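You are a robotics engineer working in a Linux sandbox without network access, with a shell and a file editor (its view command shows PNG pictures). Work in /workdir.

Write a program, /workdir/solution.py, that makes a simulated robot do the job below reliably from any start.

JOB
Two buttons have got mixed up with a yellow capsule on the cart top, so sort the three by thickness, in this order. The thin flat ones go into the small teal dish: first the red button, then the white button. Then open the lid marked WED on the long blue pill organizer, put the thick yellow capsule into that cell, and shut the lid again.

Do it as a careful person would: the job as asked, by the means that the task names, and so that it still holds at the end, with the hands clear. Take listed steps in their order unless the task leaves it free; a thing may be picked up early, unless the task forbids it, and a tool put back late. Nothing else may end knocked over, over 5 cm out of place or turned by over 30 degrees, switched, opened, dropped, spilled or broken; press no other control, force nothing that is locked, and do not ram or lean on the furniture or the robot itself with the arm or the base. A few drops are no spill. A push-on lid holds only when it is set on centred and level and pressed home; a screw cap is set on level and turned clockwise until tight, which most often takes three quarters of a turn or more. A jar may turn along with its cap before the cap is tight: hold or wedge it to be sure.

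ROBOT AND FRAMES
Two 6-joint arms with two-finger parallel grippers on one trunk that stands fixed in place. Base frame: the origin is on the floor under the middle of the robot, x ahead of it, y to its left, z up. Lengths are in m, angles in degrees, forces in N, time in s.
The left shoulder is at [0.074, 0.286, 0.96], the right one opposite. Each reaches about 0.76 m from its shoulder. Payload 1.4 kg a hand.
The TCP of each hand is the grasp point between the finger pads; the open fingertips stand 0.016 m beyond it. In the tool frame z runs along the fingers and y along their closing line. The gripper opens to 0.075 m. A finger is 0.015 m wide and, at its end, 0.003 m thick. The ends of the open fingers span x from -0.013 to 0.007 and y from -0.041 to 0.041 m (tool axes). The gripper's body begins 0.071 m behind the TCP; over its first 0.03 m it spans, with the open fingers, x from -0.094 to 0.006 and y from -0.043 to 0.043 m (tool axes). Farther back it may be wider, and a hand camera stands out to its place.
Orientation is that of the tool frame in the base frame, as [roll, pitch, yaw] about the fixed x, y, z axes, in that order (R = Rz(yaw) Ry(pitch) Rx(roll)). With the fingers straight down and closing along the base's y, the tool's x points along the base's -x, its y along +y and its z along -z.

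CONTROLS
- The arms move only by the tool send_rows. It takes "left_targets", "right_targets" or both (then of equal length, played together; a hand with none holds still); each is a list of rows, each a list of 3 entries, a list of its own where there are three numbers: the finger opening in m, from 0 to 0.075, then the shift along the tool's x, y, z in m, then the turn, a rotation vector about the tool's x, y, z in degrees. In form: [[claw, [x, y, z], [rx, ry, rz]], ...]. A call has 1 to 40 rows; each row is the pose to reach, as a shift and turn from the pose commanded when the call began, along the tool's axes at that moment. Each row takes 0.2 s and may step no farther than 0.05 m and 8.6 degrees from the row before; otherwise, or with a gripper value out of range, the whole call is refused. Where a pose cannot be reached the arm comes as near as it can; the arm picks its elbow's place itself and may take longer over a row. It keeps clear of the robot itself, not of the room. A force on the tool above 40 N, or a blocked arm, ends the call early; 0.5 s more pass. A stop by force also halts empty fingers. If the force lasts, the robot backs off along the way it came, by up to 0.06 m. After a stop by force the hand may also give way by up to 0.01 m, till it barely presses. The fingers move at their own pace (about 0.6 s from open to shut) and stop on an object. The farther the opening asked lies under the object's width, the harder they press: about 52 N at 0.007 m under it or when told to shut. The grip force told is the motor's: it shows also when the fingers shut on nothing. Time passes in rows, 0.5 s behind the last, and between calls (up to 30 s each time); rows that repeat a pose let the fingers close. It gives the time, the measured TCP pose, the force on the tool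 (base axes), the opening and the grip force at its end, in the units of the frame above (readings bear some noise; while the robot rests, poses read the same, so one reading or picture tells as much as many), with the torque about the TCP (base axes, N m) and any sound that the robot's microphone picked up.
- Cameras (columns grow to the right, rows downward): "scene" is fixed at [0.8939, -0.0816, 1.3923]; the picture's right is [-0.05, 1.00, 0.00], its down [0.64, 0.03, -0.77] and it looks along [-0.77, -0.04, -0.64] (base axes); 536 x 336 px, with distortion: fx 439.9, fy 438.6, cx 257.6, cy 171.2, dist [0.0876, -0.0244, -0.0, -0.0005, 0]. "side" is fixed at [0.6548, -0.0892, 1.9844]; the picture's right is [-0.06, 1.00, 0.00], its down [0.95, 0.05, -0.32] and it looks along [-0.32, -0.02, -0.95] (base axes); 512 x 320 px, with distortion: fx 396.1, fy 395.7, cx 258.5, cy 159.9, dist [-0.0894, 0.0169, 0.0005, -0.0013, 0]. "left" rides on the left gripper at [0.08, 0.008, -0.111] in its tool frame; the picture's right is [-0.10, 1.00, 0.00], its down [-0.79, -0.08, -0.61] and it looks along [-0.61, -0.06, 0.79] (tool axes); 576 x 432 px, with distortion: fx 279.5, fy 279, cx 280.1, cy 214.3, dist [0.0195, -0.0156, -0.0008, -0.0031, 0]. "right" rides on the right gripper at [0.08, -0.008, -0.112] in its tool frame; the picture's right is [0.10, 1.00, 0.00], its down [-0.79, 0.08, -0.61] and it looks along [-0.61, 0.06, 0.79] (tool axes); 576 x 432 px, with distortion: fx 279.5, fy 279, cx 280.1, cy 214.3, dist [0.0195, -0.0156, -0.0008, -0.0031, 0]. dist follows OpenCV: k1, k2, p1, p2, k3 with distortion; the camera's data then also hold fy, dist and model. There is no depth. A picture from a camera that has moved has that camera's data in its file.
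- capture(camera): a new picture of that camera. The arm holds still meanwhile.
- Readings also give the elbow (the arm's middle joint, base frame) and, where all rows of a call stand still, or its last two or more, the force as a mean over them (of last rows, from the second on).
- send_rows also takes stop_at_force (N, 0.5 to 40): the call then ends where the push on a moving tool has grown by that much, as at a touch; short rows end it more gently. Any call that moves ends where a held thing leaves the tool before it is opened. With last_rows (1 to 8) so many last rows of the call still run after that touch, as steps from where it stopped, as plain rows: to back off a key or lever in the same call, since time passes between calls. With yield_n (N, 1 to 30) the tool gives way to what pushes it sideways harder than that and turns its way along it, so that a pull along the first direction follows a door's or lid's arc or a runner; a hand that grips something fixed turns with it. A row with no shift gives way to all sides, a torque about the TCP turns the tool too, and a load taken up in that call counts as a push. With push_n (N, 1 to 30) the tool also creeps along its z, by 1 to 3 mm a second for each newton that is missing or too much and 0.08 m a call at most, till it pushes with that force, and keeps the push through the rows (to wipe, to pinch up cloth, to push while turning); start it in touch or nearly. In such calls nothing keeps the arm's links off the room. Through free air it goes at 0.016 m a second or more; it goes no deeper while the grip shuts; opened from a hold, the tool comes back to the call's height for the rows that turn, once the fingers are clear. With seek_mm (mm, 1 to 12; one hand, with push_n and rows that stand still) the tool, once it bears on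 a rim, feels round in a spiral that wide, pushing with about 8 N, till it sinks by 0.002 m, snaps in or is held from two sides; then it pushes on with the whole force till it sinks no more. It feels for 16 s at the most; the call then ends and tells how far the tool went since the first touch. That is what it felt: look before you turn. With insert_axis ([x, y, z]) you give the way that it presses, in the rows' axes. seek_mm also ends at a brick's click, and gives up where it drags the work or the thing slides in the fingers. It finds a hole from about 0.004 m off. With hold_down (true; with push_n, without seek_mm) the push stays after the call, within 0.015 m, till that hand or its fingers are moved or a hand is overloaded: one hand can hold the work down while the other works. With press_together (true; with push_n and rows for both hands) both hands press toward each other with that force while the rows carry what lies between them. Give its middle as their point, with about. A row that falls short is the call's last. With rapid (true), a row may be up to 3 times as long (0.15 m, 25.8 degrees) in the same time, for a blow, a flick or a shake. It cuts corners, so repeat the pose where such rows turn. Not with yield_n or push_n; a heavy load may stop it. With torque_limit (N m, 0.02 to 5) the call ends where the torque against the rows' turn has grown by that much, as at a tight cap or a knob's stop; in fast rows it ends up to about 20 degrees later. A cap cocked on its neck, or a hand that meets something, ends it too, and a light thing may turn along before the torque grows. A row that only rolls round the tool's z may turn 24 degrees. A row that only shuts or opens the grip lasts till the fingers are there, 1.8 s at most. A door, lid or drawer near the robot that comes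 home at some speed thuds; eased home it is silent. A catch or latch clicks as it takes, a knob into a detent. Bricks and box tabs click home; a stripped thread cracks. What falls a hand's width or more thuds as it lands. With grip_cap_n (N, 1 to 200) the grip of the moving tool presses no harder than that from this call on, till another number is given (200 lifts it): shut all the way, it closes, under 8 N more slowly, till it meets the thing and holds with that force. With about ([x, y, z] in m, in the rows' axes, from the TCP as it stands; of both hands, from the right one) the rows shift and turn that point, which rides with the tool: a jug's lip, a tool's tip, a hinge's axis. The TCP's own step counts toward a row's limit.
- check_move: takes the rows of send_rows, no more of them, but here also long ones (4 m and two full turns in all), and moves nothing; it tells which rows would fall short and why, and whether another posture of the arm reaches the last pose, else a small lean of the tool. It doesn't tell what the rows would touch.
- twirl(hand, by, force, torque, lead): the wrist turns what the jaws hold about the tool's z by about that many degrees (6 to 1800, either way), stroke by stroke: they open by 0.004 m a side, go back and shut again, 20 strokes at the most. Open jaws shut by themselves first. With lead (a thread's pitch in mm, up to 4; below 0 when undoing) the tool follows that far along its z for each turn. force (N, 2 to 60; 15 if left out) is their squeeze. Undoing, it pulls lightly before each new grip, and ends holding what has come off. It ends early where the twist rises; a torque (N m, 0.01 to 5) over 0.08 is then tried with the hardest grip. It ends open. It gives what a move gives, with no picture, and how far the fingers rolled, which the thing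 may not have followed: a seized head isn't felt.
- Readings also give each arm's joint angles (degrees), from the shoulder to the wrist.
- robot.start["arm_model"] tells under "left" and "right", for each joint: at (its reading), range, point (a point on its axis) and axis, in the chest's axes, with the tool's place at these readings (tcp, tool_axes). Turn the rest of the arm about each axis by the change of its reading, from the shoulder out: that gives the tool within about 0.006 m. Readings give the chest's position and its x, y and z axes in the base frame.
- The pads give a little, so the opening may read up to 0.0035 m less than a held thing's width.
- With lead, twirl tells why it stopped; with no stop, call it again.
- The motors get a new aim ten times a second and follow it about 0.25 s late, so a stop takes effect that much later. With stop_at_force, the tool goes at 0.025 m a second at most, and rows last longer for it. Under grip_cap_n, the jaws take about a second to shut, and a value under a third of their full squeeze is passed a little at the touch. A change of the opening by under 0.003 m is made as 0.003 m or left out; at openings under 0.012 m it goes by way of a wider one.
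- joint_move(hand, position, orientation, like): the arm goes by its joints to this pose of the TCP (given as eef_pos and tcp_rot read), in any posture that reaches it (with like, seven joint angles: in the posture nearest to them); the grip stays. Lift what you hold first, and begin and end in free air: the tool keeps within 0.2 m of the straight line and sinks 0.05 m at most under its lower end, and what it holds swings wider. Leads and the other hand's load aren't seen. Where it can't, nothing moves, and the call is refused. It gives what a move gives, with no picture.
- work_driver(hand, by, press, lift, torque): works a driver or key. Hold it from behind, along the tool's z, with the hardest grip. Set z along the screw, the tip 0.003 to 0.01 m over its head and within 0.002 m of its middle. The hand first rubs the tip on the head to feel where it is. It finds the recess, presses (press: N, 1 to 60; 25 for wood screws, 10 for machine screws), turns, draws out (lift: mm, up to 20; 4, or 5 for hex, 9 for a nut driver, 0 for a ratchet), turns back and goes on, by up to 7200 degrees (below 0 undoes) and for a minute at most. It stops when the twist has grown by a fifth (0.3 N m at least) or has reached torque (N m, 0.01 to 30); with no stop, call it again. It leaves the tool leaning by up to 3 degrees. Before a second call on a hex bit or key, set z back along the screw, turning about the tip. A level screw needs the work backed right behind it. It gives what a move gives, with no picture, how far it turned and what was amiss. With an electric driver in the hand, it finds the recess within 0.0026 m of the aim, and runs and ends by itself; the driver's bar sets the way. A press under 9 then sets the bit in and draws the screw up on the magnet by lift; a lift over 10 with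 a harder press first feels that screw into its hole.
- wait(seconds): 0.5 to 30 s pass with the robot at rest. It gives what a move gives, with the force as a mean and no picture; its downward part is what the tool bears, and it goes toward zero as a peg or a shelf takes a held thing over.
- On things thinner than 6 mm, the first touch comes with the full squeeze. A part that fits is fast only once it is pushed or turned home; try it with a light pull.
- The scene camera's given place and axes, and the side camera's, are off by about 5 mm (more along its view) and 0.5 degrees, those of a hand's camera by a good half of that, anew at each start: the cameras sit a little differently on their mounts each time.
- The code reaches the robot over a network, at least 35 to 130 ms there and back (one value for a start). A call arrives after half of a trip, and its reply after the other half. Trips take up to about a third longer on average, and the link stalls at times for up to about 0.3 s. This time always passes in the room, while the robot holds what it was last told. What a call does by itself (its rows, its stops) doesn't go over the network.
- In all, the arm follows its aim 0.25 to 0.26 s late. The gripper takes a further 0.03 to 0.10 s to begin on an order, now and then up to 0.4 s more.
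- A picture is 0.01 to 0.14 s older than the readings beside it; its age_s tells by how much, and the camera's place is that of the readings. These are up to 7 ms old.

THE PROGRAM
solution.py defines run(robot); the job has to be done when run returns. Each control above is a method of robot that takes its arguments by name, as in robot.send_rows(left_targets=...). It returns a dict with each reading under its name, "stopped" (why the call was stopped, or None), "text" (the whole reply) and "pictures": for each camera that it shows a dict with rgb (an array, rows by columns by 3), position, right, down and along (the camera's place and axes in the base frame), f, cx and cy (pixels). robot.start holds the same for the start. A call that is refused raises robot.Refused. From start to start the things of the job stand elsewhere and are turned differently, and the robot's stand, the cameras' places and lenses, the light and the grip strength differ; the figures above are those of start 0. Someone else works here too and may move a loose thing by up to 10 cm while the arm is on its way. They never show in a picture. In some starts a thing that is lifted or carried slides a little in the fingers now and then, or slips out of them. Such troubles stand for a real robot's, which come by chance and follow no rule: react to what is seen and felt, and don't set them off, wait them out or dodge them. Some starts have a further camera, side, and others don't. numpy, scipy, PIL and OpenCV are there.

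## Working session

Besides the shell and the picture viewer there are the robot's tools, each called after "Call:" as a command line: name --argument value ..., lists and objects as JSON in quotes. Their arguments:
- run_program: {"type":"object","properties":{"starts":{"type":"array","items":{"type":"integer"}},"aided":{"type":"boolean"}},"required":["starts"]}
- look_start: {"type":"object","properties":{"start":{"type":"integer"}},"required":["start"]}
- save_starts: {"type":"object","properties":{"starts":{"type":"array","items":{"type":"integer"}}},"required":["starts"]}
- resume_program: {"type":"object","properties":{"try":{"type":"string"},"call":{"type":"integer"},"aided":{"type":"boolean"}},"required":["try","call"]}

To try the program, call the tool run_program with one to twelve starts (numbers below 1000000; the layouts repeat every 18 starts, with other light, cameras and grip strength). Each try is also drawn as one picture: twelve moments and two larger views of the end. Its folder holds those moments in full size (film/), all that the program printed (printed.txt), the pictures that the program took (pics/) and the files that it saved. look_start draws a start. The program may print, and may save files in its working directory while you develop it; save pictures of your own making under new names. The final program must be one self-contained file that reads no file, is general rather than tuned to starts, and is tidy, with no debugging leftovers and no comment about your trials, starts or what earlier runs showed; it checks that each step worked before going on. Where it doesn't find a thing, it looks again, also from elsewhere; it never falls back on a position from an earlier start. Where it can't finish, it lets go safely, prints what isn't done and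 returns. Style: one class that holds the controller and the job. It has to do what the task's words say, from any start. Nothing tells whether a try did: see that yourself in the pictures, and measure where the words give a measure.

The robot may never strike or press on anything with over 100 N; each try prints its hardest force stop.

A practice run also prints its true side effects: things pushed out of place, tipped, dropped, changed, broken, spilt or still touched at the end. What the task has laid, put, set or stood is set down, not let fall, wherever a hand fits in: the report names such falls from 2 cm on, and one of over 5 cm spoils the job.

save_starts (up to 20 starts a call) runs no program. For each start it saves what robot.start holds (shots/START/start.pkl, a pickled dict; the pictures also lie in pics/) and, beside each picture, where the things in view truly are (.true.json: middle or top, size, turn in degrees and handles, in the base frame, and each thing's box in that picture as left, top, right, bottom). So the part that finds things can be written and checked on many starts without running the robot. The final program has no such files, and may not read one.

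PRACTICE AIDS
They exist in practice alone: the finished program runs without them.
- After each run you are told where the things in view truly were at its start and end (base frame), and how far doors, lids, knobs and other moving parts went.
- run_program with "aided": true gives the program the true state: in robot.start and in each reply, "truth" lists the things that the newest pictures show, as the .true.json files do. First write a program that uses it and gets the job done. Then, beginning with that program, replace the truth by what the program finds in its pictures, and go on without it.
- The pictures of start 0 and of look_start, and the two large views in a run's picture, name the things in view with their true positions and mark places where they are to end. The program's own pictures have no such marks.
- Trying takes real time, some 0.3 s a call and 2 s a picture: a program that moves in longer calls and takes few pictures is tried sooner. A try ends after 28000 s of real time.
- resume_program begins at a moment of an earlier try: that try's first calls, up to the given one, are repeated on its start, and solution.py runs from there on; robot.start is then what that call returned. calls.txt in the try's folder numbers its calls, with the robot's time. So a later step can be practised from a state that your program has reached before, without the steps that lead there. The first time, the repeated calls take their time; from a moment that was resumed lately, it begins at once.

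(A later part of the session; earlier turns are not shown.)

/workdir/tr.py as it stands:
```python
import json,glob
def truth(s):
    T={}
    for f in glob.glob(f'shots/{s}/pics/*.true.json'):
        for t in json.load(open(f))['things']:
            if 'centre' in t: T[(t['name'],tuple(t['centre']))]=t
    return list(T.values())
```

Call:
run_program --starts '[9,2]' --aided true

```text
start 9: the program ran to its end; ended at 323 s after 135 calls; force stops 0; side effects: none; picture: runs/018_start9/film.png
truly, at the start (base frame, m): coat button middle [0.369, 0.093, 0.802], turned -37.0 degrees; pill dish middle [0.458, -0.117, 0.81], turned 81.0 degrees; coat button middle [0.364, -0.086, 0.802], turned -10.0 degrees; morning pill organizer wednesday lid middle [0.421, 0.12, 0.826], turned to -0.0 degrees (shut 0.0, open 110.0); fish oil capsule middle [0.359, 0.178, 0.805], turned -10.0 degrees; morning pill organizer wednesday cell top [0.426, 0.12, 0.804], turned -90.0 degrees; morning pill organizer monday lid middle [0.421, 0.191, 0.826], turned to -0.0 degrees (shut 0.0, open 110.0); morning pill organizer tuesday lid middle [0.421, 0.156, 0.826], turned to -0.0 degrees (shut 0.0, open 110.0); morning pill organizer sunday lid middle [0.421, 0.227, 0.826], turned to -0.0 degrees (shut 0.0, open 110.0); morning pill organizer saturday lid middle [0.421, 0.013, 0.826], turned to -0.0 degrees (shut 0.0, open 110.0); morning pill organizer thursday lid middle [0.421, 0.084, 0.826], turned to -0.0 degrees (shut 0.0, open 110.0); morning pill organizer middle [0.426, 0.12, 0.812], turned -90.0 degrees; morning pill organizer friday lid middle [0.421, 0.048, 0.826], turned to -0.0 degrees (shut 0.0, open 110.0); microwave timer middle [0.383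, 0.42, 0.93], turned to 0.0 degrees (shut 0.0, open 200.0); cart leaf bracket middle [0.339, 0.434, 0.733], turned to 0.0 degrees (shut 0.0, open 90.0); lid middle [0.706, -0.09, 1.01], turned 90.0 degrees
truly, at the end (base frame, m): coat button middle [0.478, -0.116, 0.807], turned -38.0 degrees; pill dish middle [0.459, -0.116, 0.81], turned 80.0 degrees; coat button middle [0.444, -0.117, 0.807], turned -10.0 degrees; morning pill organizer wednesday lid middle [0.43, 0.121, 0.826], turned to -0.0 degrees (shut 0.0, open 110.0); fish oil capsule middle [0.439, 0.117, 0.808], turned -1.0 degrees; morning pill organizer wednesday cell top [0.435, 0.121, 0.804], turned -93.0 degrees; microwave timer middle [0.383, 0.42, 0.93], turned to 0.0 degrees (shut 0.0, open 200.0); morning pill organizer sunday lid middle [0.435, 0.228, 0.826], turned to -0.0 degrees (shut 0.0, open 110.0); morning pill organizer monday lid middle [0.434, 0.192, 0.826], turned to -0.0 degrees (shut 0.0, open 110.0); morning pill organizer tuesday lid middle [0.432, 0.157, 0.826], turned to -0.0 degrees (shut 0.0, open 110.0); morning pill organizer middle [0.435, 0.121, 0.812], turned -93.0 degrees; morning pill organizer thursday lid middle [0.428, 0.085, 0.826], turned to -0.0 degrees (shut 0.0, open 110.0); cart leaf bracket middle [0.339, 0.434, 0.733], turned to 0.0 degrees (shut 0.0, open 90.0); morning pill organizer friday lid middle [0.426, 0.05, 0.826], turned to -0.0 degrees (shut 0.0, open 110.0); morning pill organizer saturday lid middle [0.424, 0.014, 0.826], turned to -0.0 degrees (shut 0.0, open 110.0); utensil carousel turntable middle [0.5, 0.568, 1.148], turned to 0.0 degrees (shut 0.0, open 360.0)
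truly, parts that move: morning pill organizer wednesday lid turns from 0 (shut) to 110 (open) degrees: -0 at the start, -0 to 106 on the way, -0 at the end; morning pill organizer monday lid turns from 0 (shut) to 110 (open) degrees: -0 at the start, -0 to -0 on the way, -0 at the end; morning pill organizer tuesday lid turns from 0 (shut) to 110 (open) degrees: -0 at the start, -0 to -0 on the way, -0 at the end; morning pill organizer sunday lid turns from 0 (shut) to 110 (open) degrees: -0 at the start, -0 to -0 on the way, -0 at the end; morning pill organizer saturday lid turns from 0 (shut) to 110 (open) degrees: -0 at the start, -0 to -0 on the way, -0 at the end; morning pill organizer thursday lid turns from 0 (shut) to 110 (open) degrees: -0 at the start, -0 to -0 on the way, -0 at the end; morning pill organizer friday lid turns from 0 (shut) to 110 (open) degrees: -0 at the start, -0 to -0 on the way, -0 at the end; microwave timer turns from 0 (shut) to 200 (open) degrees: 0 at the start, 0 to 0 on the way, 0 at the end
33.7 123.8  53.6] miss [-0.6  1.1 -2.1] 0.4deg F [-0.1, 0.7, -2.3] 
   plan left {'gap': 0.014, 'room': 0.033, 'merit': 12.0, 'left_over': 21.739} lean 10 head 0
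#118 t=284.1 left tip to [456.  121.4 110. ] miss [-0.4 -0.4  5.2] 0.7deg F [-5.5, 2.5, -1.3] 
#119 look left err [-4.9  7.  -2.4  1.9 -1.4  0.2] A org[2.7 3.7] dis[-0.7 -2.7] red[ 1.7 -6.6]
   FILLED True 181 [([0.439, 0.117, 0.808], -1.0)]
== shut_lid #119
   plan left {'gap': 0.014, 'room': 0.069, 'merit': 12.0, 'left_over': 22.459} lean 10 head 0
#120 t=289.3 left tip to [417.7 124.7 120. ] miss [ 2.   3.8 -1.6] 0.6deg F [3.7, -1.6, -0.2] 
#121 look left err [-4.6  8.4 -4.5  2.2 -1.7  0.4] A org[2.2 3.5] dis[ 0.4 -3.9] red[ 1.3 -6. ] whi[ 0.2 -4.8]
   LID 106 org [([0.435, 0.121, 0.812], -93.0, 0)] lid [106.0] 
== lower_lid #121
   plan left {'gap': 0.0, 'room': 0.114, 'merit': 12.0, 'left_over': 31.912} lean 18 head -3
#122 left grip (0.0, 200.0) -> 0.0 43.3 tip [-17.5   4.3 116.3] org [([0.435, 0.121, 0.812], -93.0, 0)] lid [106.0] 
#123 t=295.5 left tip to [512.  120.3 112.6] miss [-2.8 -4.8 -0.9] 0.5deg F [-6.9, 2.4, -2.6] 
#124 look left err [-5.8  6.6  1.4  2.9 -1.9  0.7] A org[3.5 5.7]
#125 t=297.7 left tip to [513.3 122.4  97.6] miss [-0.7  1.4  0.5] 0.6deg F [3.3, -2.0, 0.4] 
#126 t=302.7 left tip to [427.2 127.3  40. ] miss [-0.2 -3.7  0.6] 0.6deg F [5.5, -2.0, 0.0] 
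#127 t=304.3 left tip to [426.5 127.3  41.6] miss [-0.7  0.6 -1. ] 0.5deg F [1.8, -1.2, -1.1] 
#128 t=306.2 left tip to [426.5 127.3  29.6] miss [-0.6  0.3  9.1] 0.3deg F [1.4, -1.8, 7.1] 
#129 bear left [ 0.6 -0.  -5. ] F [-2.9, 1.4, 6.7] tip [-13.3   0.6  38.3] org [([0.435, 0.121, 0.812], -93.0, 0)] lid [3.3] 
#130 bear left [ 1.1 -0.1 -9. ] F [-2.3, 0.0, 11.4] tip [-13.3   1.4  37.4] org [([0.435, 0.121, 0.812], -93.0, 0)] lid [2.9] 
#131 bear left [  1.6  -0.1 -13. ] F [0.1, 0.1, 14.8] tip [-13.4   1.4  36.2] org [([0.435, 0.121, 0.812], -93.0, 0)] lid [2.4] 
   #132 | None ['heard: click']
#132 bear left [  2.   -0.1 -17. ] F [0.0, -0.9, 18.2] tip [-13.9   1.9  34.3] org [([0.435, 0.121, 0.812], -93.0, 0)] lid [-0.0] 
#133 bear left [ 0.4 -0.  -3. ] F [-0.9, 0.7, 8.0] tip [-13.1   1.4  36.5] org [([0.435, 0.121, 0.812], -93.0, 0)] lid [-0.0] 
#134 t=317.8 left tip to [425.4 128.   86.5] miss [ 2.4  0.2 -0.1] 0.4deg F [0.7, -0.3, -2.5] 
#135 t=323.1 left tip to [260. 280. 150.] miss [-0.8 -0.8  2.4] 0.7deg F [1.6, -0.7, 1.0] 
KEYS ['stopped', 'pictures', 'text', 'taken', 'heard', 'truth', 'time_s'] calls 135 cpu 26

start 2: the program ran to its end; ended at 552 s after 221 calls; force stops 0; side effects: capsule1 broken; picture: runs/018_start2/film.png
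truly, at the start (base frame, m): coat button middle [0.358, 0.008, 0.802], turned 146.0 degrees; pill dish middle [0.53, -0.174, 0.81], turned -15.0 degrees; coat button middle [0.396, -0.026, 0.802], turned -31.0 degrees; morning pill organizer wednesday lid middle [0.465, 0.059, 0.826], turned to -0.0 degrees (shut 0.0, open 110.0); fish oil capsule middle [0.412, 0.038, 0.805], turned -66.0 degrees; morning pill organizer wednesday cell top [0.47, 0.059, 0.804], turned -90.0 degrees; microwave power dial middle [0.383, 0.32, 1.04], turned to 180.0 degrees (shut 0.0, open 180.0); microwave timer middle [0.383, 0.32, 0.93], turned to 0.0 degrees (shut 0.0, open 200.0); morning pill organizer monday lid middle [0.465, 0.13, 0.826], turned to -0.0 degrees (shut 0.0, open 110.0); morning pill organizer sunday lid middle [0.465, 0.166, 0.826], turned to -0.0 degrees (shut 0.0, open 110.0); morning pill organizer tuesday lid middle [0.465, 0.095, 0.826], turned to -0.0 degrees (shut 0.0, open 110.0); morning pill organizer thursday lid middle [0.465, 0.023, 0.826], turned to -0.0 degrees (shut 0.0, open 110.0); morning pill organizer saturday lid middle [0.465, -0.048, 0.826], turned to -0.0 degrees (shut 0.0, open 110.0); morning pill organizer middle [0.47, 0.059, 0.812], turned -90.0 degrees; morning pill organizer friday lid middle [0.465, -0.013, 0.826], turned to -0.0 degrees (shut 0.0, open 110.0); cart leaf bracket middle [0.339, 0.334, 0.733], turned to 0.0 degrees (shut 0.0, open 90.0)
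truly, at the end (base frame, m): coat button middle [0.515, -0.177, 0.807], turned 147.0 degrees; pill dish middle [0.53, -0.173, 0.81], turned -14.0 degrees; coat button middle [0.552, -0.17, 0.807], turned -14.0 degrees; morning pill organizer wednesday lid middle [0.479, 0.059, 0.826], turned to -0.0 degrees (shut 0.0, open 110.0); fish oil capsule middle [0.485, 0.053, 0.807], turned 18.0 degrees; morning pill organizer wednesday cell top [0.484, 0.059, 0.804], turned -93.0 degrees; cart leaf bracket middle [0.339, 0.334, 0.733], turned to 0.0 degrees (shut 0.0, open 90.0); morning pill organizer sunday lid middle [0.485, 0.166, 0.826], turned to -0.0 degrees (shut 0.0, open 110.0); morning pill organizer monday lid middle [0.483, 0.13, 0.826], turned to -0.0 degrees (shut 0.0, open 110.0); morning pill organizer tuesday lid middle [0.481, 0.095, 0.826], turned to -0.0 degrees (shut 0.0, open 110.0); microwave door middle [0.403, 0.576, 0.972], turned to 0.0 degrees (shut 0.0, open 100.0); morning pill organizer middle [0.484, 0.059, 0.812], turned -93.0 degrees; morning pill organizer saturday lid middle [0.472, -0.048, 0.826], turned to -0.0 degrees (shut 0.0, open 110.0); morning pill organizer thursday lid middle [0.477, 0.023, 0.826], turned to -0.0 degrees (shut 0.0, open 110.0); utensil carousel turntable middle [0.5, 0.468, 1.148], turned to 0.0 degrees (shut 0.0, open 360.0); morning pill organizer friday lid middle [0.475, -0.012, 0.826], turned to -0.0 degrees (shut 0.0, open 110.0)
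truly, parts that move: morning pill organizer wednesday lid turns from 0 (shut) to 110 (open) degrees: -0 at the start, -0 to 106.3 on the way, -0 at the end; microwave power dial turns from 0 (shut) to 180 (open) degrees: 180 at the start, 180 to 180 on the way, 180 at the end; microwave timer turns from 0 (shut) to 200 (open) degrees: 0 at the start, 0 to 0 on the way, 0 at the end; morning pill organizer monday lid turns from 0 (shut) to 110 (open) degrees: -0 at the start, -0 to -0 on the way, -0 at the end; morning pill organizer sunday lid turns from 0 (shut) to 110 (open) degrees: -0 at the start, -0 to -0 on the way, -0 at the end; morning pill organizer tuesday lid turns from 0 (shut) to 110 (open) degrees: -0 at the start, -0 to -0 on the way, -0 at the end; morning pill organizer thursday lid turns from 0 (shut) to 110 (open) degrees: -0 at the start, -0 to 0.1 on the way, -0 at the end; morning pill organizer saturday lid turns from 0 (shut) to 110 (open) degrees: -0 at the start, -0 to -0 on the way, -0 at the end
 0.059, 0.812], -93.0, 0)] lid [106.3] 
== lower_lid #200
   plan left {'gap': 0.0, 'room': 0.109, 'merit': 8.4, 'left_over': 19.661} lean 30 head -4
#201 left grip (0.0, 200.0) -> 0.0 39.3 tip [-18.4  -1.9 123.4] org [([0.484, 0.059, 0.812], -93.0, 0)] lid [106.3] 
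#202 t=507.4 left tip to [548.6  60.8 113.6] miss [ 1.1 -1.  -2. ] 0.8deg F [-1.8, 1.0, -0.7] 
#203 look left err [-17.   10.   -9.4   0.9   0.5  -0.9] A org[-10.    7.4]
#204 t=510.2 left tip to [548.3  60.8  98.6] miss [ 1.5  0.2 -6.8] 1.3deg F [6.7, -3.7, 0.9] 
#205 t=511.8 left tip to [548.3  60.8  98.6] miss [ 0.5 -1.3 -7.6] 1.4deg F [1.5, -0.3, -0.5] 
#206 t=513.5 left tip to [548.3  60.8  98.6] miss [ 0.7 -0.  -8. ] 1.4deg F [-2.0, 1.5, -1.9] 
#207 t=515.1 left tip to [548.3  60.8  98.6] miss [ 1.3 -0.2 -7.5] 1.1deg F [12.7, -7.0, 1.5] 
#208 t=520.0 left tip to [462.3  67.2  41. ] miss [-0.1  2.  -2.6] 0.4deg F [4.3, -2.0, 0.7] 
#209 t=521.6 left tip to [461.6  67.3  42.6] miss [ 0.5  1.7 -4. ] 0.4deg F [4.4, -1.8, 0.1] 
#210 t=523.2 left tip to [461.6  67.3  42.6] miss [-0.3  0.7 -4. ] 0.4deg F [0.8, -0.3, -1.1] 
#211 t=524.9 left tip to [461.6  67.3  42.6] miss [-1.1 -0.3 -3.9] 0.4deg F [2.6, -0.6, -0.5] 
#212 t=526.6 left tip to [461.6  67.3  42.6] miss [-1.   0.  -3.8] 0.4deg F [3.3, -1.3, -1.0] 
#213 t=528.6 left tip to [461.6  67.3  30.6] miss [-0.6 -0.2  7.3] 0.5deg F [1.9, -1.6, 4.4] 
#214 bear left [ 0.6 -0.  -5. ] F [-0.3, 1.1, 3.9] tip [-13.3   1.4  37.1] org [([0.484, 0.059, 0.812], -93.0, 0)] lid [3.6] 
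#215 bear left [ 1.1 -0.1 -9. ] F [1.2, -1.1, 8.7] tip [-13.2   2.9  35.9] org [([0.484, 0.059, 0.812], -93.0, 0)] lid [3.2] 
#216 bear left [  1.6  -0.1 -13. ] F [-3.6, -0.5, 11.7] tip [-13.3   3.3  34.8] org [([0.484, 0.059, 0.812], -93.0, 0)] lid [3.0] 
#217 bear left [  2.   -0.2 -17. ] F [-3.3, -1.3, 16.6] tip [-13.8   3.3  33.7] org [([0.484, 0.059, 0.812], -93.0, 0)] lid [2.7] 
   #218 | None ['heard: click']
#218 bear left [  2.5  -0.2 -21. ] F [-5.4, 1.8, 15.4] tip [-14.    3.5  32.1] org [([0.484, 0.059, 0.812], -93.0, 0)] lid [-0.0] 
#219 bear left [ 0.4 -0.  -3. ] F [1.3, -0.7, 4.0] tip [-12.9   2.5  34.8] org [([0.484, 0.059, 0.812], -93.0, 0)] lid [-0.0] 
#220 t=545.2 left tip to [461.1  68.9  84.8] miss [ -2.7   0.6 -10. ] 1.5deg F [-0.1, 1.3, -2.5] 
#221 t=552.3 left tip to [260. 280. 150.] miss [ 6.  -0.8  3.7] 1.0deg F [1.9, -0.7, 1.3] 
KEYS ['pictures', 'time_s', 'truth', 'text', 'stopped in row 3 (left hand)', 'taken', 'stopped', 'heard'] calls 221 cpu 34
```

```bash
cd /workdir && grep -n '^==' runs/018_start2/printed.txt | tr '\n' ' '; echo; sed -n '/== open_lid/,/== shut_lid/p' runs/018_start2/printed.txt | grep -v 'bear right' | cut -c1-190
```

```text
1:== survey #0 11:== sort_button red button #6 12:== pick_up red button #6 23:== pick_up red button #11 45:== put_in_dish red button #26 57:== sort_button white button #35 58:== pick_up white button #35 79:== put_in_dish white button #49 93:== open_lid #60 106:== pick_up capsule #68 130:== set_aside capsule #85 151:== hold_organizer #100 161:== undo_catch 0.0 #108 177:== swing_lid #122 192:== hold_organizer #135 203:== undo_catch 0.002 #144 219:== swing_lid #159 231:== fill_cell #169 232:== pick_up capsule #169 254:== put_in_cell capsule #184 272:== shut_lid #198 277:== lower_lid #200 
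== open_lid #60
#61 t=156.3 right tip to [ 260. -280.  150.] miss [2.1 2.7 4.7] 1.8deg F [2.4, 2.8, 1.0] 
   plan left {'gap': 0.075, 'room': 0.1, 'merit': 12.0, 'left_over': 24.773} lean 10 head 0
#62 t=163.9 left tip to [387.   65.8 120. ] miss [ 0.8 -1.2  4. ] 0.8deg F [-2.1, 1.3, -1.9] 
#63 look left err [ -9.4  10.1 -13.3  -0.2   1.1  -1. ] A org[-13.2   6.2] dis[ 0.7 -1.6] red[ 0.9 -2.4] whi[ 1.4 -3.7] cap[ 0.3 -0.8]
#64 left grip (0.075,) -> 0.075 0.1 tip [-78.5   9.4 110.7] org [([0.47, 0.059, 0.812], -90.0, 0)] lid [-0.0] 
   plan left {'gap': 0.075, 'room': 0.042, 'merit': 12.0, 'left_over': 47.02} lean 25 head 0
#65 t=170.2 left tip to [446.8  65.3  70. ] miss [-1.3  2.5 -1.8] 0.6deg F [-0.1, -1.0, 0.9] 
#66 look left err [-13.7   9.6 -13.2   0.1   1.   -1.3] A org[-10.8   6.2] red[-1.6 -2.7] whi[ 0.3 -3.6] cap[-0.6 -0.1] tips [-5.4  0.1  3.9] True
   plan left {'gap': 0.075, 'room': 0.102, 'merit': 12.0, 'left_over': 19.372} lean 10 head 0
#67 t=175.3 left tip to [380.6  44.1 120. ] miss [0.3 0.3 0.7] 0.5deg F [-3.9, 3.7, -2.3] 
#68 look left err [-13.   11.6 -11.2   0.1   0.8  -0.9] A org[-11.6   5.8] dis[-0.6 -1.7] red[-0.3 -2.2] whi[ 0.7 -3.7] cap[ 0. -0.]
   plan left {'gap': 0.026, 'room': 0.015, 'merit': 12.0, 'left_over': 28.704} lean 65 head -3
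== pick_up capsule #68
   plan left {'gap': 0.075, 'room': 0.102, 'merit': 12.0, 'left_over': 19.263} lean 10 head 0
#69 t=180.5 left tip to [380.4  43.7 120. ] miss [-0.1  0.3  1.3] 0.4deg F [-5.1, 4.1, -1.6] 
#70 look left err [-12.7  12.1 -10.5  -0.    0.9  -0.8] A org[-11.8   5.8] dis[-0.3 -1.8] red[-0.1 -2.5] whi[ 0.6 -3.8] cap[ 0.2 -0.1]
   plan left {'name': 'capsule', 'gap': 0.024, 'heading': -79.49, 'lean': 20.0, 'room': 0.001, 'merit': -4.285, 'left_over': 53.955} lean 20 head -79
   plan right {'name': 'capsule', 'gap': 0.024, 'heading': 124.51, 'lean': -6.0, 'room': 0.004, 'merit': -3.877, 'left_over': 10.406} lean 6 head -55
   plan left {'gap': 0.024, 'heading': -0.149, 'room': 0.014, 'merit': 11.35, 'left_over': 50.273} lean 20 head -0
   plan right {'gap': 0.024, 'heading': -0.149, 'room': 0.014, 'merit': 7.45, 'left_over': 49.499} lean 20 head -0
#71 left grip (0.024,) -> 0.024 0.0 tip [-78.9 -21.7 121.9] org [([0.47, 0.059, 0.812], -90.0, 0)] lid [-0.0] 
#72 t=192.5 left tip to [400.4  43.7  45. ] miss [-0.4 -0.2 -3.8] 0.2deg F [1.2, -0.4, 0.6] 
#73 look left err [-11.9  12.6 -10.3   0.1   0.7  -0.9]  org[-10.8   5.8] cap[-3.  -0.3]
#74 t=195.2 left tip to [398.2  43.4  20. ] miss [ 2.2 -0.5  3.7] 0.3deg F [-0.2, -0.2, 1.9] 
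#75 t=196.8 left tip to [398.2  43.4  20. ] miss [-1.8  1.2 -2.9] 0.3deg F [1.1, -1.1, 1.3] 
#76 t=198.5 left tip to [398.2  43.4  20. ] miss [ 0.   0.3 -0.8] 0.1deg F [-3.6, 3.4, 0.2] 
#77 look left err [-10.5  12.1 -11.2   0.1   1.3  -0.9]  org[-11.9   5.8] cap[-2.3  1.4]
#78 t=200.7 left tip to [397.8  45.2  10. ] miss [0.6 0.9 0.1] 0.4deg F [2.2, -2.4, -0.7] 
#79 t=202.3 left tip to [397.8  45.2  10. ] miss [-1.1 -0.2 -1.6] 0.4deg F [3.9, -2.9, 0.7] 
#80 t=203.9 left tip to [397.8  45.2  10. ] miss [-0.   0.8 -0.9] 0.2deg F [1.2, -0.5, -2.0] 
#81 t=205.6 left tip to [397.8  45.2  10. ] miss [ 0.7 -0.9  2.3] 0.1deg F [-0.3, 0.8, -2.2] 
#82 t=207.7 left tip to [397.8  45.2  -3. ] miss [ 2.6 -1.4  7.5] 0.9deg F [-0.7, 0.1, 3.3] 
#83 t=209.5 left tip to [397.8  45.2  -5.8] miss [ 2.4 -1.7 10.2] 0.9deg F [0.2, 0.4, 5.2] 
#84 left grip (0.0, 10.0) -> 0.0084 6.2 tip [-62.1 -21.8   4.2] org [([0.47, 0.059, 0.812], -90.0, 0)] lid [-0.0] 
#85 t=214.0 left tip to [396.1  42.9  40. ] miss [-1.6  1.1 -3.7] 0.8deg F [0.5, 0.4, -2.2] 
   plan left {'gap': 0.024, 'heading': 0.041, 'room': 0.014, 'merit': 11.35, 'left_over': 50.91} lean 20 head 0
== set_aside capsule #85
   plan left {'gap': 0.024, 'heading': 0.041, 'room': 0.014, 'merit': 11.35, 'left_over': 50.91} lean 20 head 0
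#86 t=220.8 left tip to [390.2  -0.3  40. ] miss [ 1.6 -0.2  1.2] 0.6deg F [2.3, -2.8, -0.7] 
#87 t=222.8 left tip to [390.2  -0.3  12. ] miss [-2.  -0.9  2.9] 0.6deg F [-0.2, -0.3, 1.6] 
#88 t=224.5 left tip to [390.2  -0.3  12. ] miss [-1.4  0.9 -1.8] 0.5deg F [-3.3, 3.2, 0.2] 
#89 t=226.1 left tip to [390.2  -0.3  12. ] miss [ 0.  -0.8  1.3] 0.2deg F [0.1, 0.0, -2.6] 
#90 t=228.7 left tip to [390.2  -0.3  -3. ] miss [ 3.9 -3.8  8.1] 1.1deg F [-0.7, 1.7, 4.5] 
#91 t=230.8 left tip to [390.2  -0.3  -6.4] miss [ 3.8 -4.  11.3] 1.1deg F [1.1, -2.5, 7.6] 
#92 left grip (0.024,) -> 0.0235 0.0 tip [-65.  -64.9   6.1] org [([0.47, 0.059, 0.812], -90.0, 0)] lid [-0.0] 
#93 t=235.1 left tip to [393.2  -0.2  46.1] miss [-0.5  1.5 -1.3] 0.3deg F [0.5, 0.6, -2.5] 
   plan left {'gap': 0.024, 'room': 0.104, 'merit': 12.0, 'left_over': 14.392} lean 10 head 0
#94 t=239.6 left tip to [374.2  -4.4 120. ] miss [ 0.2  0.3 -1.4] 0.5deg F [-5.0, 3.3, -2.1] 
#95 look left err [-12.8  10.1 -10.8   0.2   1.1  -1.2] A org[-10.5   5.4] dis[-1.2 -1.6] red[-0.6 -2.3] whi[ 0.3 -3.2] cap[ 0.6 -1.1]
   plan left {'gap': 0.026, 'room': 0.015, 'merit': 12.0, 'left_over': 28.67} lean 65 head -3
   plan left {'gap': 0.024, 'room': 0.093, 'merit': 12.0, 'left_over': 13.463} lean 10 head 0
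#96 t=244.6 left tip to [439.5  64.4 120. ] miss [-1.4 -1.6  0.8] 0.4deg F [-6.3, 3.5, -2.1] 
#97 look left err [-15.2   9.2 -11.    0.1  -0.4  -1.2] A org[-9.4  6.5] dis[-1.9 -3.3] red[-0.9 -3.8] whi[ 0.2 -5.4] cap[-1.2  0.7]
   LID 0 org [([0.47, 0.059, 0.812], -90.0, 0)] lid [-0.0] 
   plan left {'gap': 0.026, 'room': 0.015, 'merit': 12.0, 'left_over': 28.56} lean 65 head -4
#98 left grip (0.026, 200.0) -> 0.0266 0.0 tip [-24.6  -4.1 120.7] org [([0.47, 0.059, 0.812], -90.0, 0)] lid [-0.0] 
#100 t=259.0 left tip to [385.1  11.2  65. ] miss [ 0.9 -1.2 -0.7] 0.3deg F [0.8, -0.3, 2.1] 
== hold_organizer #100
   plan right {'gap': 0.0, 'room': 0.044, 'merit': 12.0, 'left_over': 61.357} lean 34 head 74
#101 right grip (0.0,) -> 0.0 42.8 tip [-197.4 -345.3  153.7] 
#102 t=268.6 right tip to [447.9 -12.4  60.6] miss [1.  0.6 1.7] 0.5deg F [-0.5, -0.9, 0.9] 
#103 look left err [-13.4   9.1 -15.8   1.6   1.5  -1.5] A org[-11.5   6.5]
#104 t=270.9 right tip to [446.  -12.4  37.6] miss [-0.4 -0.4 -0.1] 0.1deg F [1.2, 0.2, 1.0] 
#105 t=272.9 right tip to [446.  -12.4  28.6] miss [0.8 1.5 4.2] 0.5deg F [-0.1, -0.6, 3.8] 
#108 look left err [-13.9   8.8 -15.4   1.7   1.6  -1.5] A org[-11.    5.9]
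== undo_catch 0.0 #108
#109 t=281.5 left tip to [403.8  42.3  35. ] miss [ 0.2 -0.6 -1.5] 0.4deg F [-0.7, -2.0, 2.7] 
#110 t=283.4 left tip to [412.8  42.2  25. ] miss [ 3.5 -2.8  4.2] 0.8deg F [-1.8, -0.2, 2.0] 
#111 t=285.0 left tip to [412.8  42.2  25. ] miss [-1.5  0.6 -1.5] 0.3deg F [0.2, 0.7, 2.1] 
#112 t=286.6 left tip to [412.8  42.2  25. ] miss [-0.3  0.8 -0.9] 0.3deg F [-1.2, 1.2, 0.1] 
#113 t=288.3 left tip to [412.8  42.2  25. ] miss [-0.3  0.3 -1.1] 0.2deg F [-0.5, 0.6, 0.5] 
#114 t=290.9 left tip to [434.3  42.   25. ] miss [-1.3 -0.9  1.9] 0.7deg F [-3.4, 2.2, 1.2] 
#115 left grip (0.0, 4.0) -> 0.0156 3.6 tip [-25.9 -25.   24. ] org [([0.473, 0.06, 0.812], -91.0, 0)] lid [0.1] 
   #116 | stopped in row 3 (left hand): the held thing left the tool; the commanded pose is now the measured one ['stopped in row 3 (left hand): the held thing left the tool; the commanded p
#116 left grip (0.0, 10.0) -> 0.0086 6.2 tip [-20.7 -25.8  33.6] org [([0.48, 0.059, 0.815], -93.0, 8)] lid [6.0] 
#117 left grip (0.0, 16.0) -> 0.0079 14.5 tip [-20.3 -25.4  33.8] org [([0.48, 0.059, 0.816], -93.0, 8)] lid [6.0] 
#118 left grip (0.0, 22.0) -> 0.0077 21.6 tip [-20.2 -25.6  34.1] org [([0.48, 0.059, 0.816], -93.0, 8)] lid [6.0] 
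#119 left grip (0.0, 28.0) -> 0.0073 27.4 tip [-20.1 -26.2  34.7] org [([0.48, 0.059, 0.816], -93.0, 9)] lid [5.9] 
#120 left grip (0.0, 36.0) -> 0.0068 31.4 tip [-19.2 -25.8  35.9] org [([0.48, 0.059, 0.817], -93.0, 10)] lid [5.4] 
#121 left grip (0.0, 45.0) -> 0.0037 57.6 tip [-14.4 -28.1  47.6] org [([0.484, 0.058, 0.826], -93.0, 18)] lid [2.9] 
#122 left grip (0.026, 200.0) -> 0.0257 0.0 tip [-20.4 -25.5  33. ] org [([0.48, 0.057, 0.812], -93.0, 0)] lid [8.5] 
== swing_lid #122
#123 t=304.1 left tip to [433.8  56.1  28. ] miss [-1.1 -0.8 -3.9] 2.0deg F [1.1, -1.9, -3.0] 
#124 t=306.9 left tip to [441.6  57.1  59.2] miss [-2.4 -1.9 -4.6] 2.3deg F [-0.8, -0.7, -3.3] 
#125 t=310.6 left tip to [503.9  56.6  86.9] miss [-1.3 -3.2 -4.5] 1.8deg F [-3.1, 1.4, 1.7] 
#126 t=314.3 left tip to [398.8  61.4 101. ] miss [ 0.1 -2.1 -1.7] 2.5deg F [2.4, -1.6, -1.2] 
#128 t=319.1 right tip to [451.3 -12.7  81.8] miss [ -6.7  -3.7 -15.2] 3.2deg F [1.0, -0.9, -2.3] 
#129 t=326.3 right tip to [ 260. -280.  150.] miss [ 3.6 -0.7  9.4] 2.4deg F [2.6, 2.2, 0.9] 
   plan left {'gap': 0.026, 'room': 0.066, 'merit': 12.0, 'left_over': 15.285} lean 10 head 0
#131 t=338.2 left tip to [439.   65.9 120. ] miss [ 5.4 -8.  -3.1] 1.5deg F [-6.3, 3.9, -2.7] 
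#132 look left err [-14.3   9.2 -11.1  -0.    0.4  -1. ] A org[-10.6   5.9] dis[-0.5 -1.8] red[ 0.4 -2.9] whi[ 0.9 -4.1] cap[-1.5  1. ]
   LID 0 org [([0.48, 0.057, 0.812], -93.0, 0)] lid [4.8] 
   plan left {'gap': 0.026, 'room': 0.015, 'merit': 12.0, 'left_over': 32.255} lean 65 head -6
#133 left grip (0.026, 200.0) -> 0.0257 0.1 tip [-24.6  -6.3 121.3] org [([0.48, 0.057, 0.812], -93.0, 0)] lid [4.8] 
#135 t=352.8 left tip to [391.4  12.3  65. ] miss [-3.1  3.6  5.7] 0.6deg F [0.1, 0.4, 2.1] 
== hold_organizer #135
   plan right {'gap': 0.0, 'room': 0.051, 'merit': 12.0, 'left_over': 61.212} lean 34 head 72
#136 right grip (0.0,) -> 0.0 42.7 tip [-185.8 -355.9  159.3] 
#137 t=360.8 right tip to [453.  -14.2  60.6] miss [ -7.1  -2.6 -12. ] 1.9deg F [0.0, -1.0, 0.9] 
#138 look left err [-12.7   9.1 -16.6   1.5   1.2  -1.4] A org[-12.4   6.1]
#139 t=363.1 right tip to [451.4 -14.2  37.6] miss [-2.   0.3 -1.1] 0.5deg F [0.5, -0.4, 2.0] 
#140 t=364.7 right tip to [451.4 -14.2  37.6] miss [-1.3 -0.  -1. ] 0.4deg F [-2.2, -2.2, -0.1] 
#141 t=366.8 right tip to [451.4 -14.2  28.6] miss [-0.3  0.3  4. ] 0.3deg F [0.4, -1.1, 3.1] 
#144 look left err [-12.9   8.8 -17.1   1.6   0.9  -1.3] A org[-12.3   6.4]
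== undo_catch 0.002 #144
#145 t=375.5 left tip to [411.6  44.5  35. ] miss [ 0.6  2.6 -3.5] 1.7deg F [0.0, -1.5, 2.1] 
#146 t=377.1 left tip to [411.6  44.5  35. ] miss [-0.2  2.1 -2.6] 0.7deg F [0.5, -0.4, 1.1] 
#147 t=378.8 left tip to [411.6  44.5  35. ] miss [ 0.  -1.3  6.6] 0.8deg F [1.1, 0.2, -0.8] 
#148 t=380.4 left tip to [411.6  44.5  35. ] miss [-0.6 -0.3  1.3] 0.3deg F [-0.3, -0.5, 1.8] 
#149 t=382.3 left tip to [420.6  44.   25. ] miss [-1.9  2.3 -3.7] 0.6deg F [-1.2, 0.6, 1.6] 
#150 t=383.9 left tip to [420.6  44.   25. ] miss [ 0.7 -0.6  0.2] 0.3deg F [-0.5, 1.0, -2.9] 
#151 t=386.6 left tip to [442.   42.8  25. ] miss [-1.5  0.1 -0.7] 0.2deg F [-1.1, 0.2, 1.1] 
#152 left grip (0.0, 4.0) -> 0.0088 24.8 tip [-25.4 -21.8  25.1] org [([0.482, 0.057, 0.812], -94.0, 0)] lid [6.3] 
#153 left grip (0.0, 10.0) -> 0.0088 24.6 tip [-25.3 -21.7  25.1] org [([0.482, 0.057, 0.812], -94.0, 0)] lid [6.3] 
#154 left grip (0.0, 16.0) -> 0.0088 24.7 tip [-25.2 -21.7  25.1] org [([0.482, 0.057, 0.812], -94.0, 0)] lid [6.2] 
#155 left grip (0.0, 22.0) -> 0.0088 24.7 tip [-25.2 -21.6  25.1] org [([0.482, 0.057, 0.812], -94.0, 0)] lid [6.2] 
#156 left grip (0.0, 28.0) -> 0.0088 24.7 tip [-25.1 -21.6  25.1] org [([0.483, 0.057, 0.812], -94.0, 0)] lid [6.2] 
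#157 left grip (0.0, 36.0) -> 0.0084 40.3 tip [-25.  -21.7  25.2] org [([0.483, 0.058, 0.812], -94.0, 0)] lid [6.0] 
#158 left grip (0.0, 45.0) -> 0.0084 43.8 tip [-25.  -21.7  25.2] org [([0.483, 0.058, 0.812], -94.0, 0)] lid [5.9] 
#159 left grip (0.026, 200.0) -> 0.0264 0.0 tip [-25.3 -21.7  24.6] org [([0.483, 0.058, 0.812], -94.0, 0)] lid [5.9] 
== swing_lid #159
#160 t=400.0 left tip to [442.1  54.9  28. ] miss [-1.2  1.  -4.1] 0.7deg F [1.6, -2.6, -2.0] 
#161 t=402.8 left tip to [450.   55.4  59.2] miss [-1.2 -0.8 -2.5] 0.3deg F [-0.8, 0.0, -3.6] 
#162 t=406.5 left tip to [512.2  52.   86.9] miss [-0.2 -2.3 -1.1] 0.5deg F [-4.1, 1.7, 0.3] 
#163 t=410.1 left tip to [407.4  61.8 101. ] miss [ 2.7 -2.7  1.8] 0.6deg F [3.3, -1.7, -1.8] 
#165 t=417.0 right tip to [454.2 -12.2  81.8] miss [-0.4  0.5 -6.3] 0.6deg F [-0.8, 0.2, -2.5] 
#166 t=424.3 right tip to [ 260. -280.  150.] miss [ 4.4 -2.3  8.9] 2.1deg F [2.5, 1.3, 0.9] 
   plan left {'gap': 0.026, 'room': 0.065, 'merit': 12.0, 'left_over': 11.094} lean 10 head 0
#168 t=436.9 left tip to [447.7  63.4 120. ] miss [ 2.7 -5.1 -7.4] 2.1deg F [-6.8, 3.8, -2.9] 
#169 look left err [-15.7   8.  -11.2   0.1  -0.4  -0.9] A org[-10.5   5.5] dis[-0.7 -1.9] red[ 0.3 -2.3] whi[ 1.2 -3.8] cap[-1.3  1.7]
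   LID 108 org [([0.484, 0.059, 0.812], -93.0, 0)] lid [106.3] 
== fill_cell #169
== pick_up capsule #169
   plan left {'gap': 0.026, 'room': 0.11, 'merit': 12.0, 'left_over': 13.737} lean 10 head 0
#170 t=442.2 left tip to [371.2   3.1 120. ] miss [-4.1 -5.8 -7.7] 1.7deg F [4.1, -2.4, 0.1] 
#171 look left err [-13.4  11.2 -11.9   0.1   0.6  -0.6] A org[-12.    4.8] dis[ 1.  -1.7] red[ 1.3 -2. ] whi[ 2.3 -3. ] cap[-0.2  0.2]
   plan left {'name': 'capsule', 'gap': 0.034, 'heading': -6.763, 'lean': 12.0, 'room': 0.016, 'merit': 11.865, 'left_over': 40.311} lean 12 head -7
   plan right {'name': 'capsule', 'gap': 0.034, 'heading': -6.763, 'lean': 12.0, 'room': 0.016, 'merit': 11.865, 'left_over': 38.103} lean 12 head -7
   plan left {'gap': 0.01, 'room': 0.057, 'merit': 5.4, 'left_over': 49.074} lean 22 head -3
   plan right {'gap': 0.01, 'room': 0.055, 'merit': 3.124, 'left_over': 14.524} lean 28 head -3
#172 left grip (0.034,) -> 0.0343 0.1 tip [-98.9 -68.4 110.8] org [([0.484, 0.059, 0.812], -93.0, 0)] lid [106.3] 
#173 t=449.4 left tip to [390.8   1.   45. ] miss [1.1 0.7 3.6] 1.1deg F [0.3, -0.2, 1.9] 
#174 look left err [-13.8  10.9 -13.4   0.1   0.5  -1. ] A org[-12.3   4.2] red[ 2.7 -1.3] cap[-0.1  1.6]
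#175 t=452.3 left tip to [390.6   1.8  20. ] miss [2.3 3.5 3.7] 0.7deg F [-0.6, 0.6, 1.1] 
#176 t=453.9 left tip to [390.6   1.8  20. ] miss [-0.2  2.1  0.7] 0.3deg F [0.0, 0.1, 1.7] 
#177 look left err [-13.   10.4 -13.4   0.4   0.7  -0.9]  org[-12.3   4.2] cap[-1.   1.3]
#178 t=456.2 left tip to [389.7   1.5  10. ] miss [-0.   0.9  1.6] 0.5deg F [-0.6, 0.7, 2.0] 
#179 t=457.8 left tip to [389.7   1.5  10. ] miss [-2.2  1.2 -2.1] 0.7deg F [0.7, 1.1, -0.9] 
#180 t=459.5 left tip to [389.7   1.5  10. ] miss [-2.1  1.4 -2.2] 0.7deg F [-1.1, 1.0, -0.1] 
#181 t=461.1 left tip to [389.7   1.5  10. ] miss [-1.6  1.8 -2.3] 0.7deg F [-1.4, 2.0, 0.4] 
#182 t=462.9 left tip to [389.7   1.5  -3. ] miss [ 0.6 -0.   4.6] 0.3deg F [-2.2, 1.4, 1.9] 
#183 left grip (0.0, 10.0) -> 0.0055 14.2 tip [-78.1 -67.6   1.2] org [([0.484, 0.059, 0.812], -93.0, 0)] lid [106.3] 
#184 t=468.6 left tip to [389.4   0.7  40. ] miss [ -2.2   1.5 -10.3] 1.4deg F [0.3, -0.4, -2.5] 
   plan left {'gap': 0.01, 'room': 0.057, 'merit': 5.4, 'left_over': 49.682} lean 22 head -4
== put_in_cell capsule #184
   plan left {'gap': 0.01, 'room': 0.057, 'merit': 5.4, 'left_over': 49.682} lean 22 head -4
#185 t=472.9 left tip to [406.8  67.3  40. ] miss [-2.4  1.6 -4.3] 1.4deg F [2.2, -3.0, -0.3] 
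#186 look left err [-14.1   9.3 -13.1   0.3   1.2  -1.1] A org[-11.1   5.3]
#187 t=476.0 left tip to [470.9  64.4  40. ] miss [0.7 1.8 2.3] 0.6deg F [-6.3, 2.6, -0.3] 
#188 t=477.7 left tip to [470.9  64.4  40. ] miss [-0.2  0.7 -0.3] 0.3deg F [-4.1, 2.1, -0.4] 
#189 look left err [-13.8   9.8 -13.3  -0.    1.   -1.2] A org[-11.4   4.9]
#190 t=479.7 left tip to [470.6  64.   33. ] miss [-1.2  0.8 -0.5] 0.5deg F [-3.9, 3.2, 0.2] 
#191 t=481.4 left tip to [470.6  64.   33. ] miss [-0.7 -0.6 -0.8] 0.2deg F [0.1, 0.1, 0.9] 
#192 t=483.0 left tip to [470.6  64.   33. ] miss [-0.4 -0.1 -0.9] 0.2deg F [-2.6, 1.7, 0.3] 
#193 t=484.7 left tip to [470.6  64.   33. ] miss [-0.8  0.   0.2] 0.3deg F [-4.1, 3.6, -0.8] 
#194 t=487.3 left tip to [470.6  64.   13. ] miss [ 0.8 -0.5  4.7] 0.3deg F [0.4, 1.1, 1.7] 
#195 left grip (0.014,) -> 0.0145 0.1 tip [-1.4 -0.3 17.3] org [([0.484, 0.059, 0.812], -93.0, 0)] lid [106.3] 
#196 t=491.2 left tip to [471.2  63.7  57.3] miss [ -2.4   1.4 -10.3] 1.5deg F [-0.2, 0.1, -2.4] 
   plan left {'gap': 0.014, 'room': 0.034, 'merit': 9.0, 'left_over': 17.883} lean 20 head 0
#197 t=495.8 left tip to [492.5  61.5 110. ] miss [ 2.2 -3.4  0.7] 0.4deg F [-6.5, 3.9, -2.1] 
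#198 look left err [-14.8   9.2 -11.7  -0.2   0.6  -1.2] A org[-10.7   5.9] whi[ 1.3 -4.5]
   FILLED True 116 [([0.485, 0.053, 0.807], 18.0)]
== shut_lid #198
```

```bash
cd /workdir && sed -n '/== undo_catch/,/== shut_lid/p' runs/018_start9/printed.txt | grep -v 'bear right\|plan ' | cut -c1-170; python3 - <<'EOF'
import sys; sys.path.insert(0,'/workdir')
from tr import truth
print({(t['name'],tuple(t['size'])) for s in list(range(18))+list(range(100,140)) for t in truth(s) if t['name'].endswith(('capsule','button'))})
EOF
```

```text
== undo_catch 0.0 #76
#77 t=189.5 left tip to [372.3  99.1  35. ] miss [-0.2  0.1 -0.3] 0.4deg F [-0.9, -1.9, 2.9] 
#78 t=191.2 left tip to [381.3  99.   25. ] miss [ 2.1 -3.   3.8] 0.6deg F [-1.5, 0.5, 3.3] 
#79 t=192.8 left tip to [381.3  99.   25. ] miss [ 0.7 -0.   0.1] 0.5deg F [0.0, 0.0, 1.9] 
#80 t=195.4 left tip to [402.8  98.9  25. ] miss [-3.1  2.  -4.5] 1.1deg F [-3.3, 1.0, 1.5] 
#81 left grip (0.0, 4.0) -> 0.0158 8.0 tip [-25.7 -23.8  24. ] org [([0.431, 0.12, 0.812], -92.0, 0)] lid [0.1] 
#82 left grip (0.0, 10.0) -> 0.0157 7.3 tip [-25.7 -23.8  24. ] org [([0.431, 0.12, 0.812], -92.0, 0)] lid [0.1] 
#83 left grip (0.0, 16.0) -> 0.0149 12.1 tip [-25.6 -23.8  24.1] org [([0.432, 0.12, 0.812], -92.0, 0)] lid [0.2] 
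#84 left grip (0.0, 22.0) -> 0.0101 25.7 tip [-24.4 -23.8  26. ] org [([0.434, 0.12, 0.812], -93.0, 0)] lid [7.8] 
#85 left grip (0.026, 200.0) -> 0.0261 0.0 tip [-25.1 -23.   23.1] org [([0.434, 0.12, 0.812], -93.0, 0)] lid [7.7] 
== swing_lid #85
#86 t=204.1 left tip to [402.2 113.   28. ] miss [-0.8  2.  -0. ] 0.2deg F [0.9, -2.3, -2.2] 
#87 t=206.7 left tip to [410.1 114.   59.2] miss [-0.7  1.9 -2.4] 0.3deg F [-0.5, -0.5, -4.6] 
#88 t=210.3 left tip to [472.3 113.8  86.9] miss [ 0.3  2.1 -1.9] 0.3deg F [-3.4, 0.8, 1.3] 
#89 t=213.8 left tip to [367.2 118.2 101. ] miss [ 0.2  0.4 -0.6] 0.5deg F [3.9, -1.1, -1.9] 
#91 t=220.4 right tip to [418.8  45.4  80.9] miss [ 0.4  0.5 -2.6] 0.5deg F [0.5, 0.2, -2.5] 
#92 t=227.9 right tip to [ 260. -280.  150.] miss [-2.8  0.7 -1.2] 0.3deg F [1.3, 0.8, 0.0] 
#94 t=237.3 left tip to [407.4 122.8 120. ] miss [-1.8  1.8 -0.7] 0.4deg F [-4.1, 1.4, -1.0] 
#95 look left err [-3.7  5.8 -4.9  2.4 -0.7  0.3] A org[1.7 2.9] dis[-1.3 -1.5] red[ 1.1 -3.5] whi[ 0.5 -2.8] cap[-0.5 -0.6]
   LID 108 org [([0.435, 0.121, 0.812], -93.0, 0)] lid [106.0] 
== fill_cell #95
== pick_up capsule #95
#96 t=242.1 left tip to [340.2 180.4 120. ] miss [ 1.2  0.  -3.1] 0.4deg F [3.6, -2.9, 0.6] 
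#97 look left err [-2.2  6.3 -5.2  2.2  0.3  0.4] A org[0.6 2.3] dis[ 0.4 -1.5] red[ 1.5 -2.5] whi[ 1.5 -2. ] cap[0.2 0.2]
#98 left grip (0.034,) -> 0.0341 0.0 tip [-96.2  52.4 116.8] org [([0.435, 0.121, 0.812], -93.0, 0)] lid [106.0] 
#99 t=248.2 left tip to [359.8 180.5  45. ] miss [ 0.1 -0.2 -1.5] 0.5deg F [-0.9, 0.4, 1.9] 
#100 look left err [-1.6  8.8 -5.8  1.7  0.6  0.3] A org[-0.5  2.6] dis[ 3.5 -4.5] red[ 2.7 -3.7] whi[ 2.3 -3.7] cap[0.2 1.5]
#101 t=250.8 left tip to [358.8 182.   20. ] miss [-1.  -1.   0.1] 0.3deg F [0.3, 1.2, 2.2] 
#102 look left err [-1.   9.4 -5.7  1.8  0.6  0.5] A org[-0.7  1.8] cap[-0.   2.3]
#103 t=252.8 left tip to [358.3 182.1  10. ] miss [ 0.2 -0.2 -0.7] 0.4deg F [-0.5, 0.5, 1.9] 
#104 t=254.7 left tip to [358.3 182.1  -3. ] miss [0.8 0.4 4.3] 0.1deg F [-0.6, -0.2, 4.8] 
#105 left grip (0.0, 10.0) -> 0.0077 20.9 tip [-77.6  55.6   1.3] org [([0.435, 0.121, 0.812], -93.0, 0)] lid [106.0] 
#106 t=259.9 left tip to [359.6 182.2  40. ] miss [1.3 0.9 1.2] 0.3deg F [0.2, 0.7, -3.2] 
== put_in_cell capsule #106
#107 t=264.1 left tip to [369.4 126.   40. ] miss [-1.9  0.1  1. ] 0.3deg F [0.9, -1.2, -0.8] 
#108 look left err [-0.5  8.2 -7.5  2.3  0.4  0.9] A org[0.5 1. ] dis[ 0.9 -0.2]
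#109 t=267.1 left tip to [433.5 122.1  40. ] miss [-0.1 -1.   0.2] 0.5deg F [-4.0, 2.2, -0.4] 
#110 look left err [-1.1  7.1 -6.9  2.   0.5  0.7] A org[1.  2.2]
#111 t=268.9 left tip to [434.  123.3  33. ] miss [ 0.3 -0.1 -3. ] 0.4deg F [-2.5, 1.2, 0.5] 
#112 t=270.5 left tip to [434.  123.3  33. ] miss [-0.2  0.1 -0.8] 0.4deg F [-0.8, -0.6, -2.0] 
#113 t=272.1 left tip to [434.  123.3  33. ] miss [-0.1 -0.7  0.9] 0.1deg F [3.4, -0.9, -0.6] 
#114 t=273.6 left tip to [434.  123.3  33. ] miss [ 0.1 -0.2  0.8] 0.2deg F [3.3, -1.8, -0.8] 
#115 t=276.2 left tip to [434.  123.3  13. ] miss [-0.3  0.6  0.6] 0.4deg F [-0.2, -0.5, 1.5] 
#116 left grip (0.014,) -> 0.0137 0.1 tip [-2.3  0.4 13.6] org [([0.435, 0.121, 0.812], -93.0, 0)] lid [106.0] 
#117 t=279.9 left tip to [433.7 123.8  53.6] miss [-0.6  1.1 -2.1] 0.4deg F [-0.1, 0.7, -2.3] 
#118 t=284.1 left tip to [456.  121.4 110. ] miss [-0.4 -0.4  5.2] 0.7deg F [-5.5, 2.5, -1.3] 
#119 look left err [-4.9  7.  -2.4  1.9 -1.4  0.2] A org[2.7 3.7] dis[-0.7 -2.7] red[ 1.7 -6.6]
   FILLED True 181 [([0.439, 0.117, 0.808], -1.0)]
== shut_lid #119
{('coat button', (0.025, 0.025, 0.004)), ('fish oil capsule', (0.024, 0.01, 0.01))}
```

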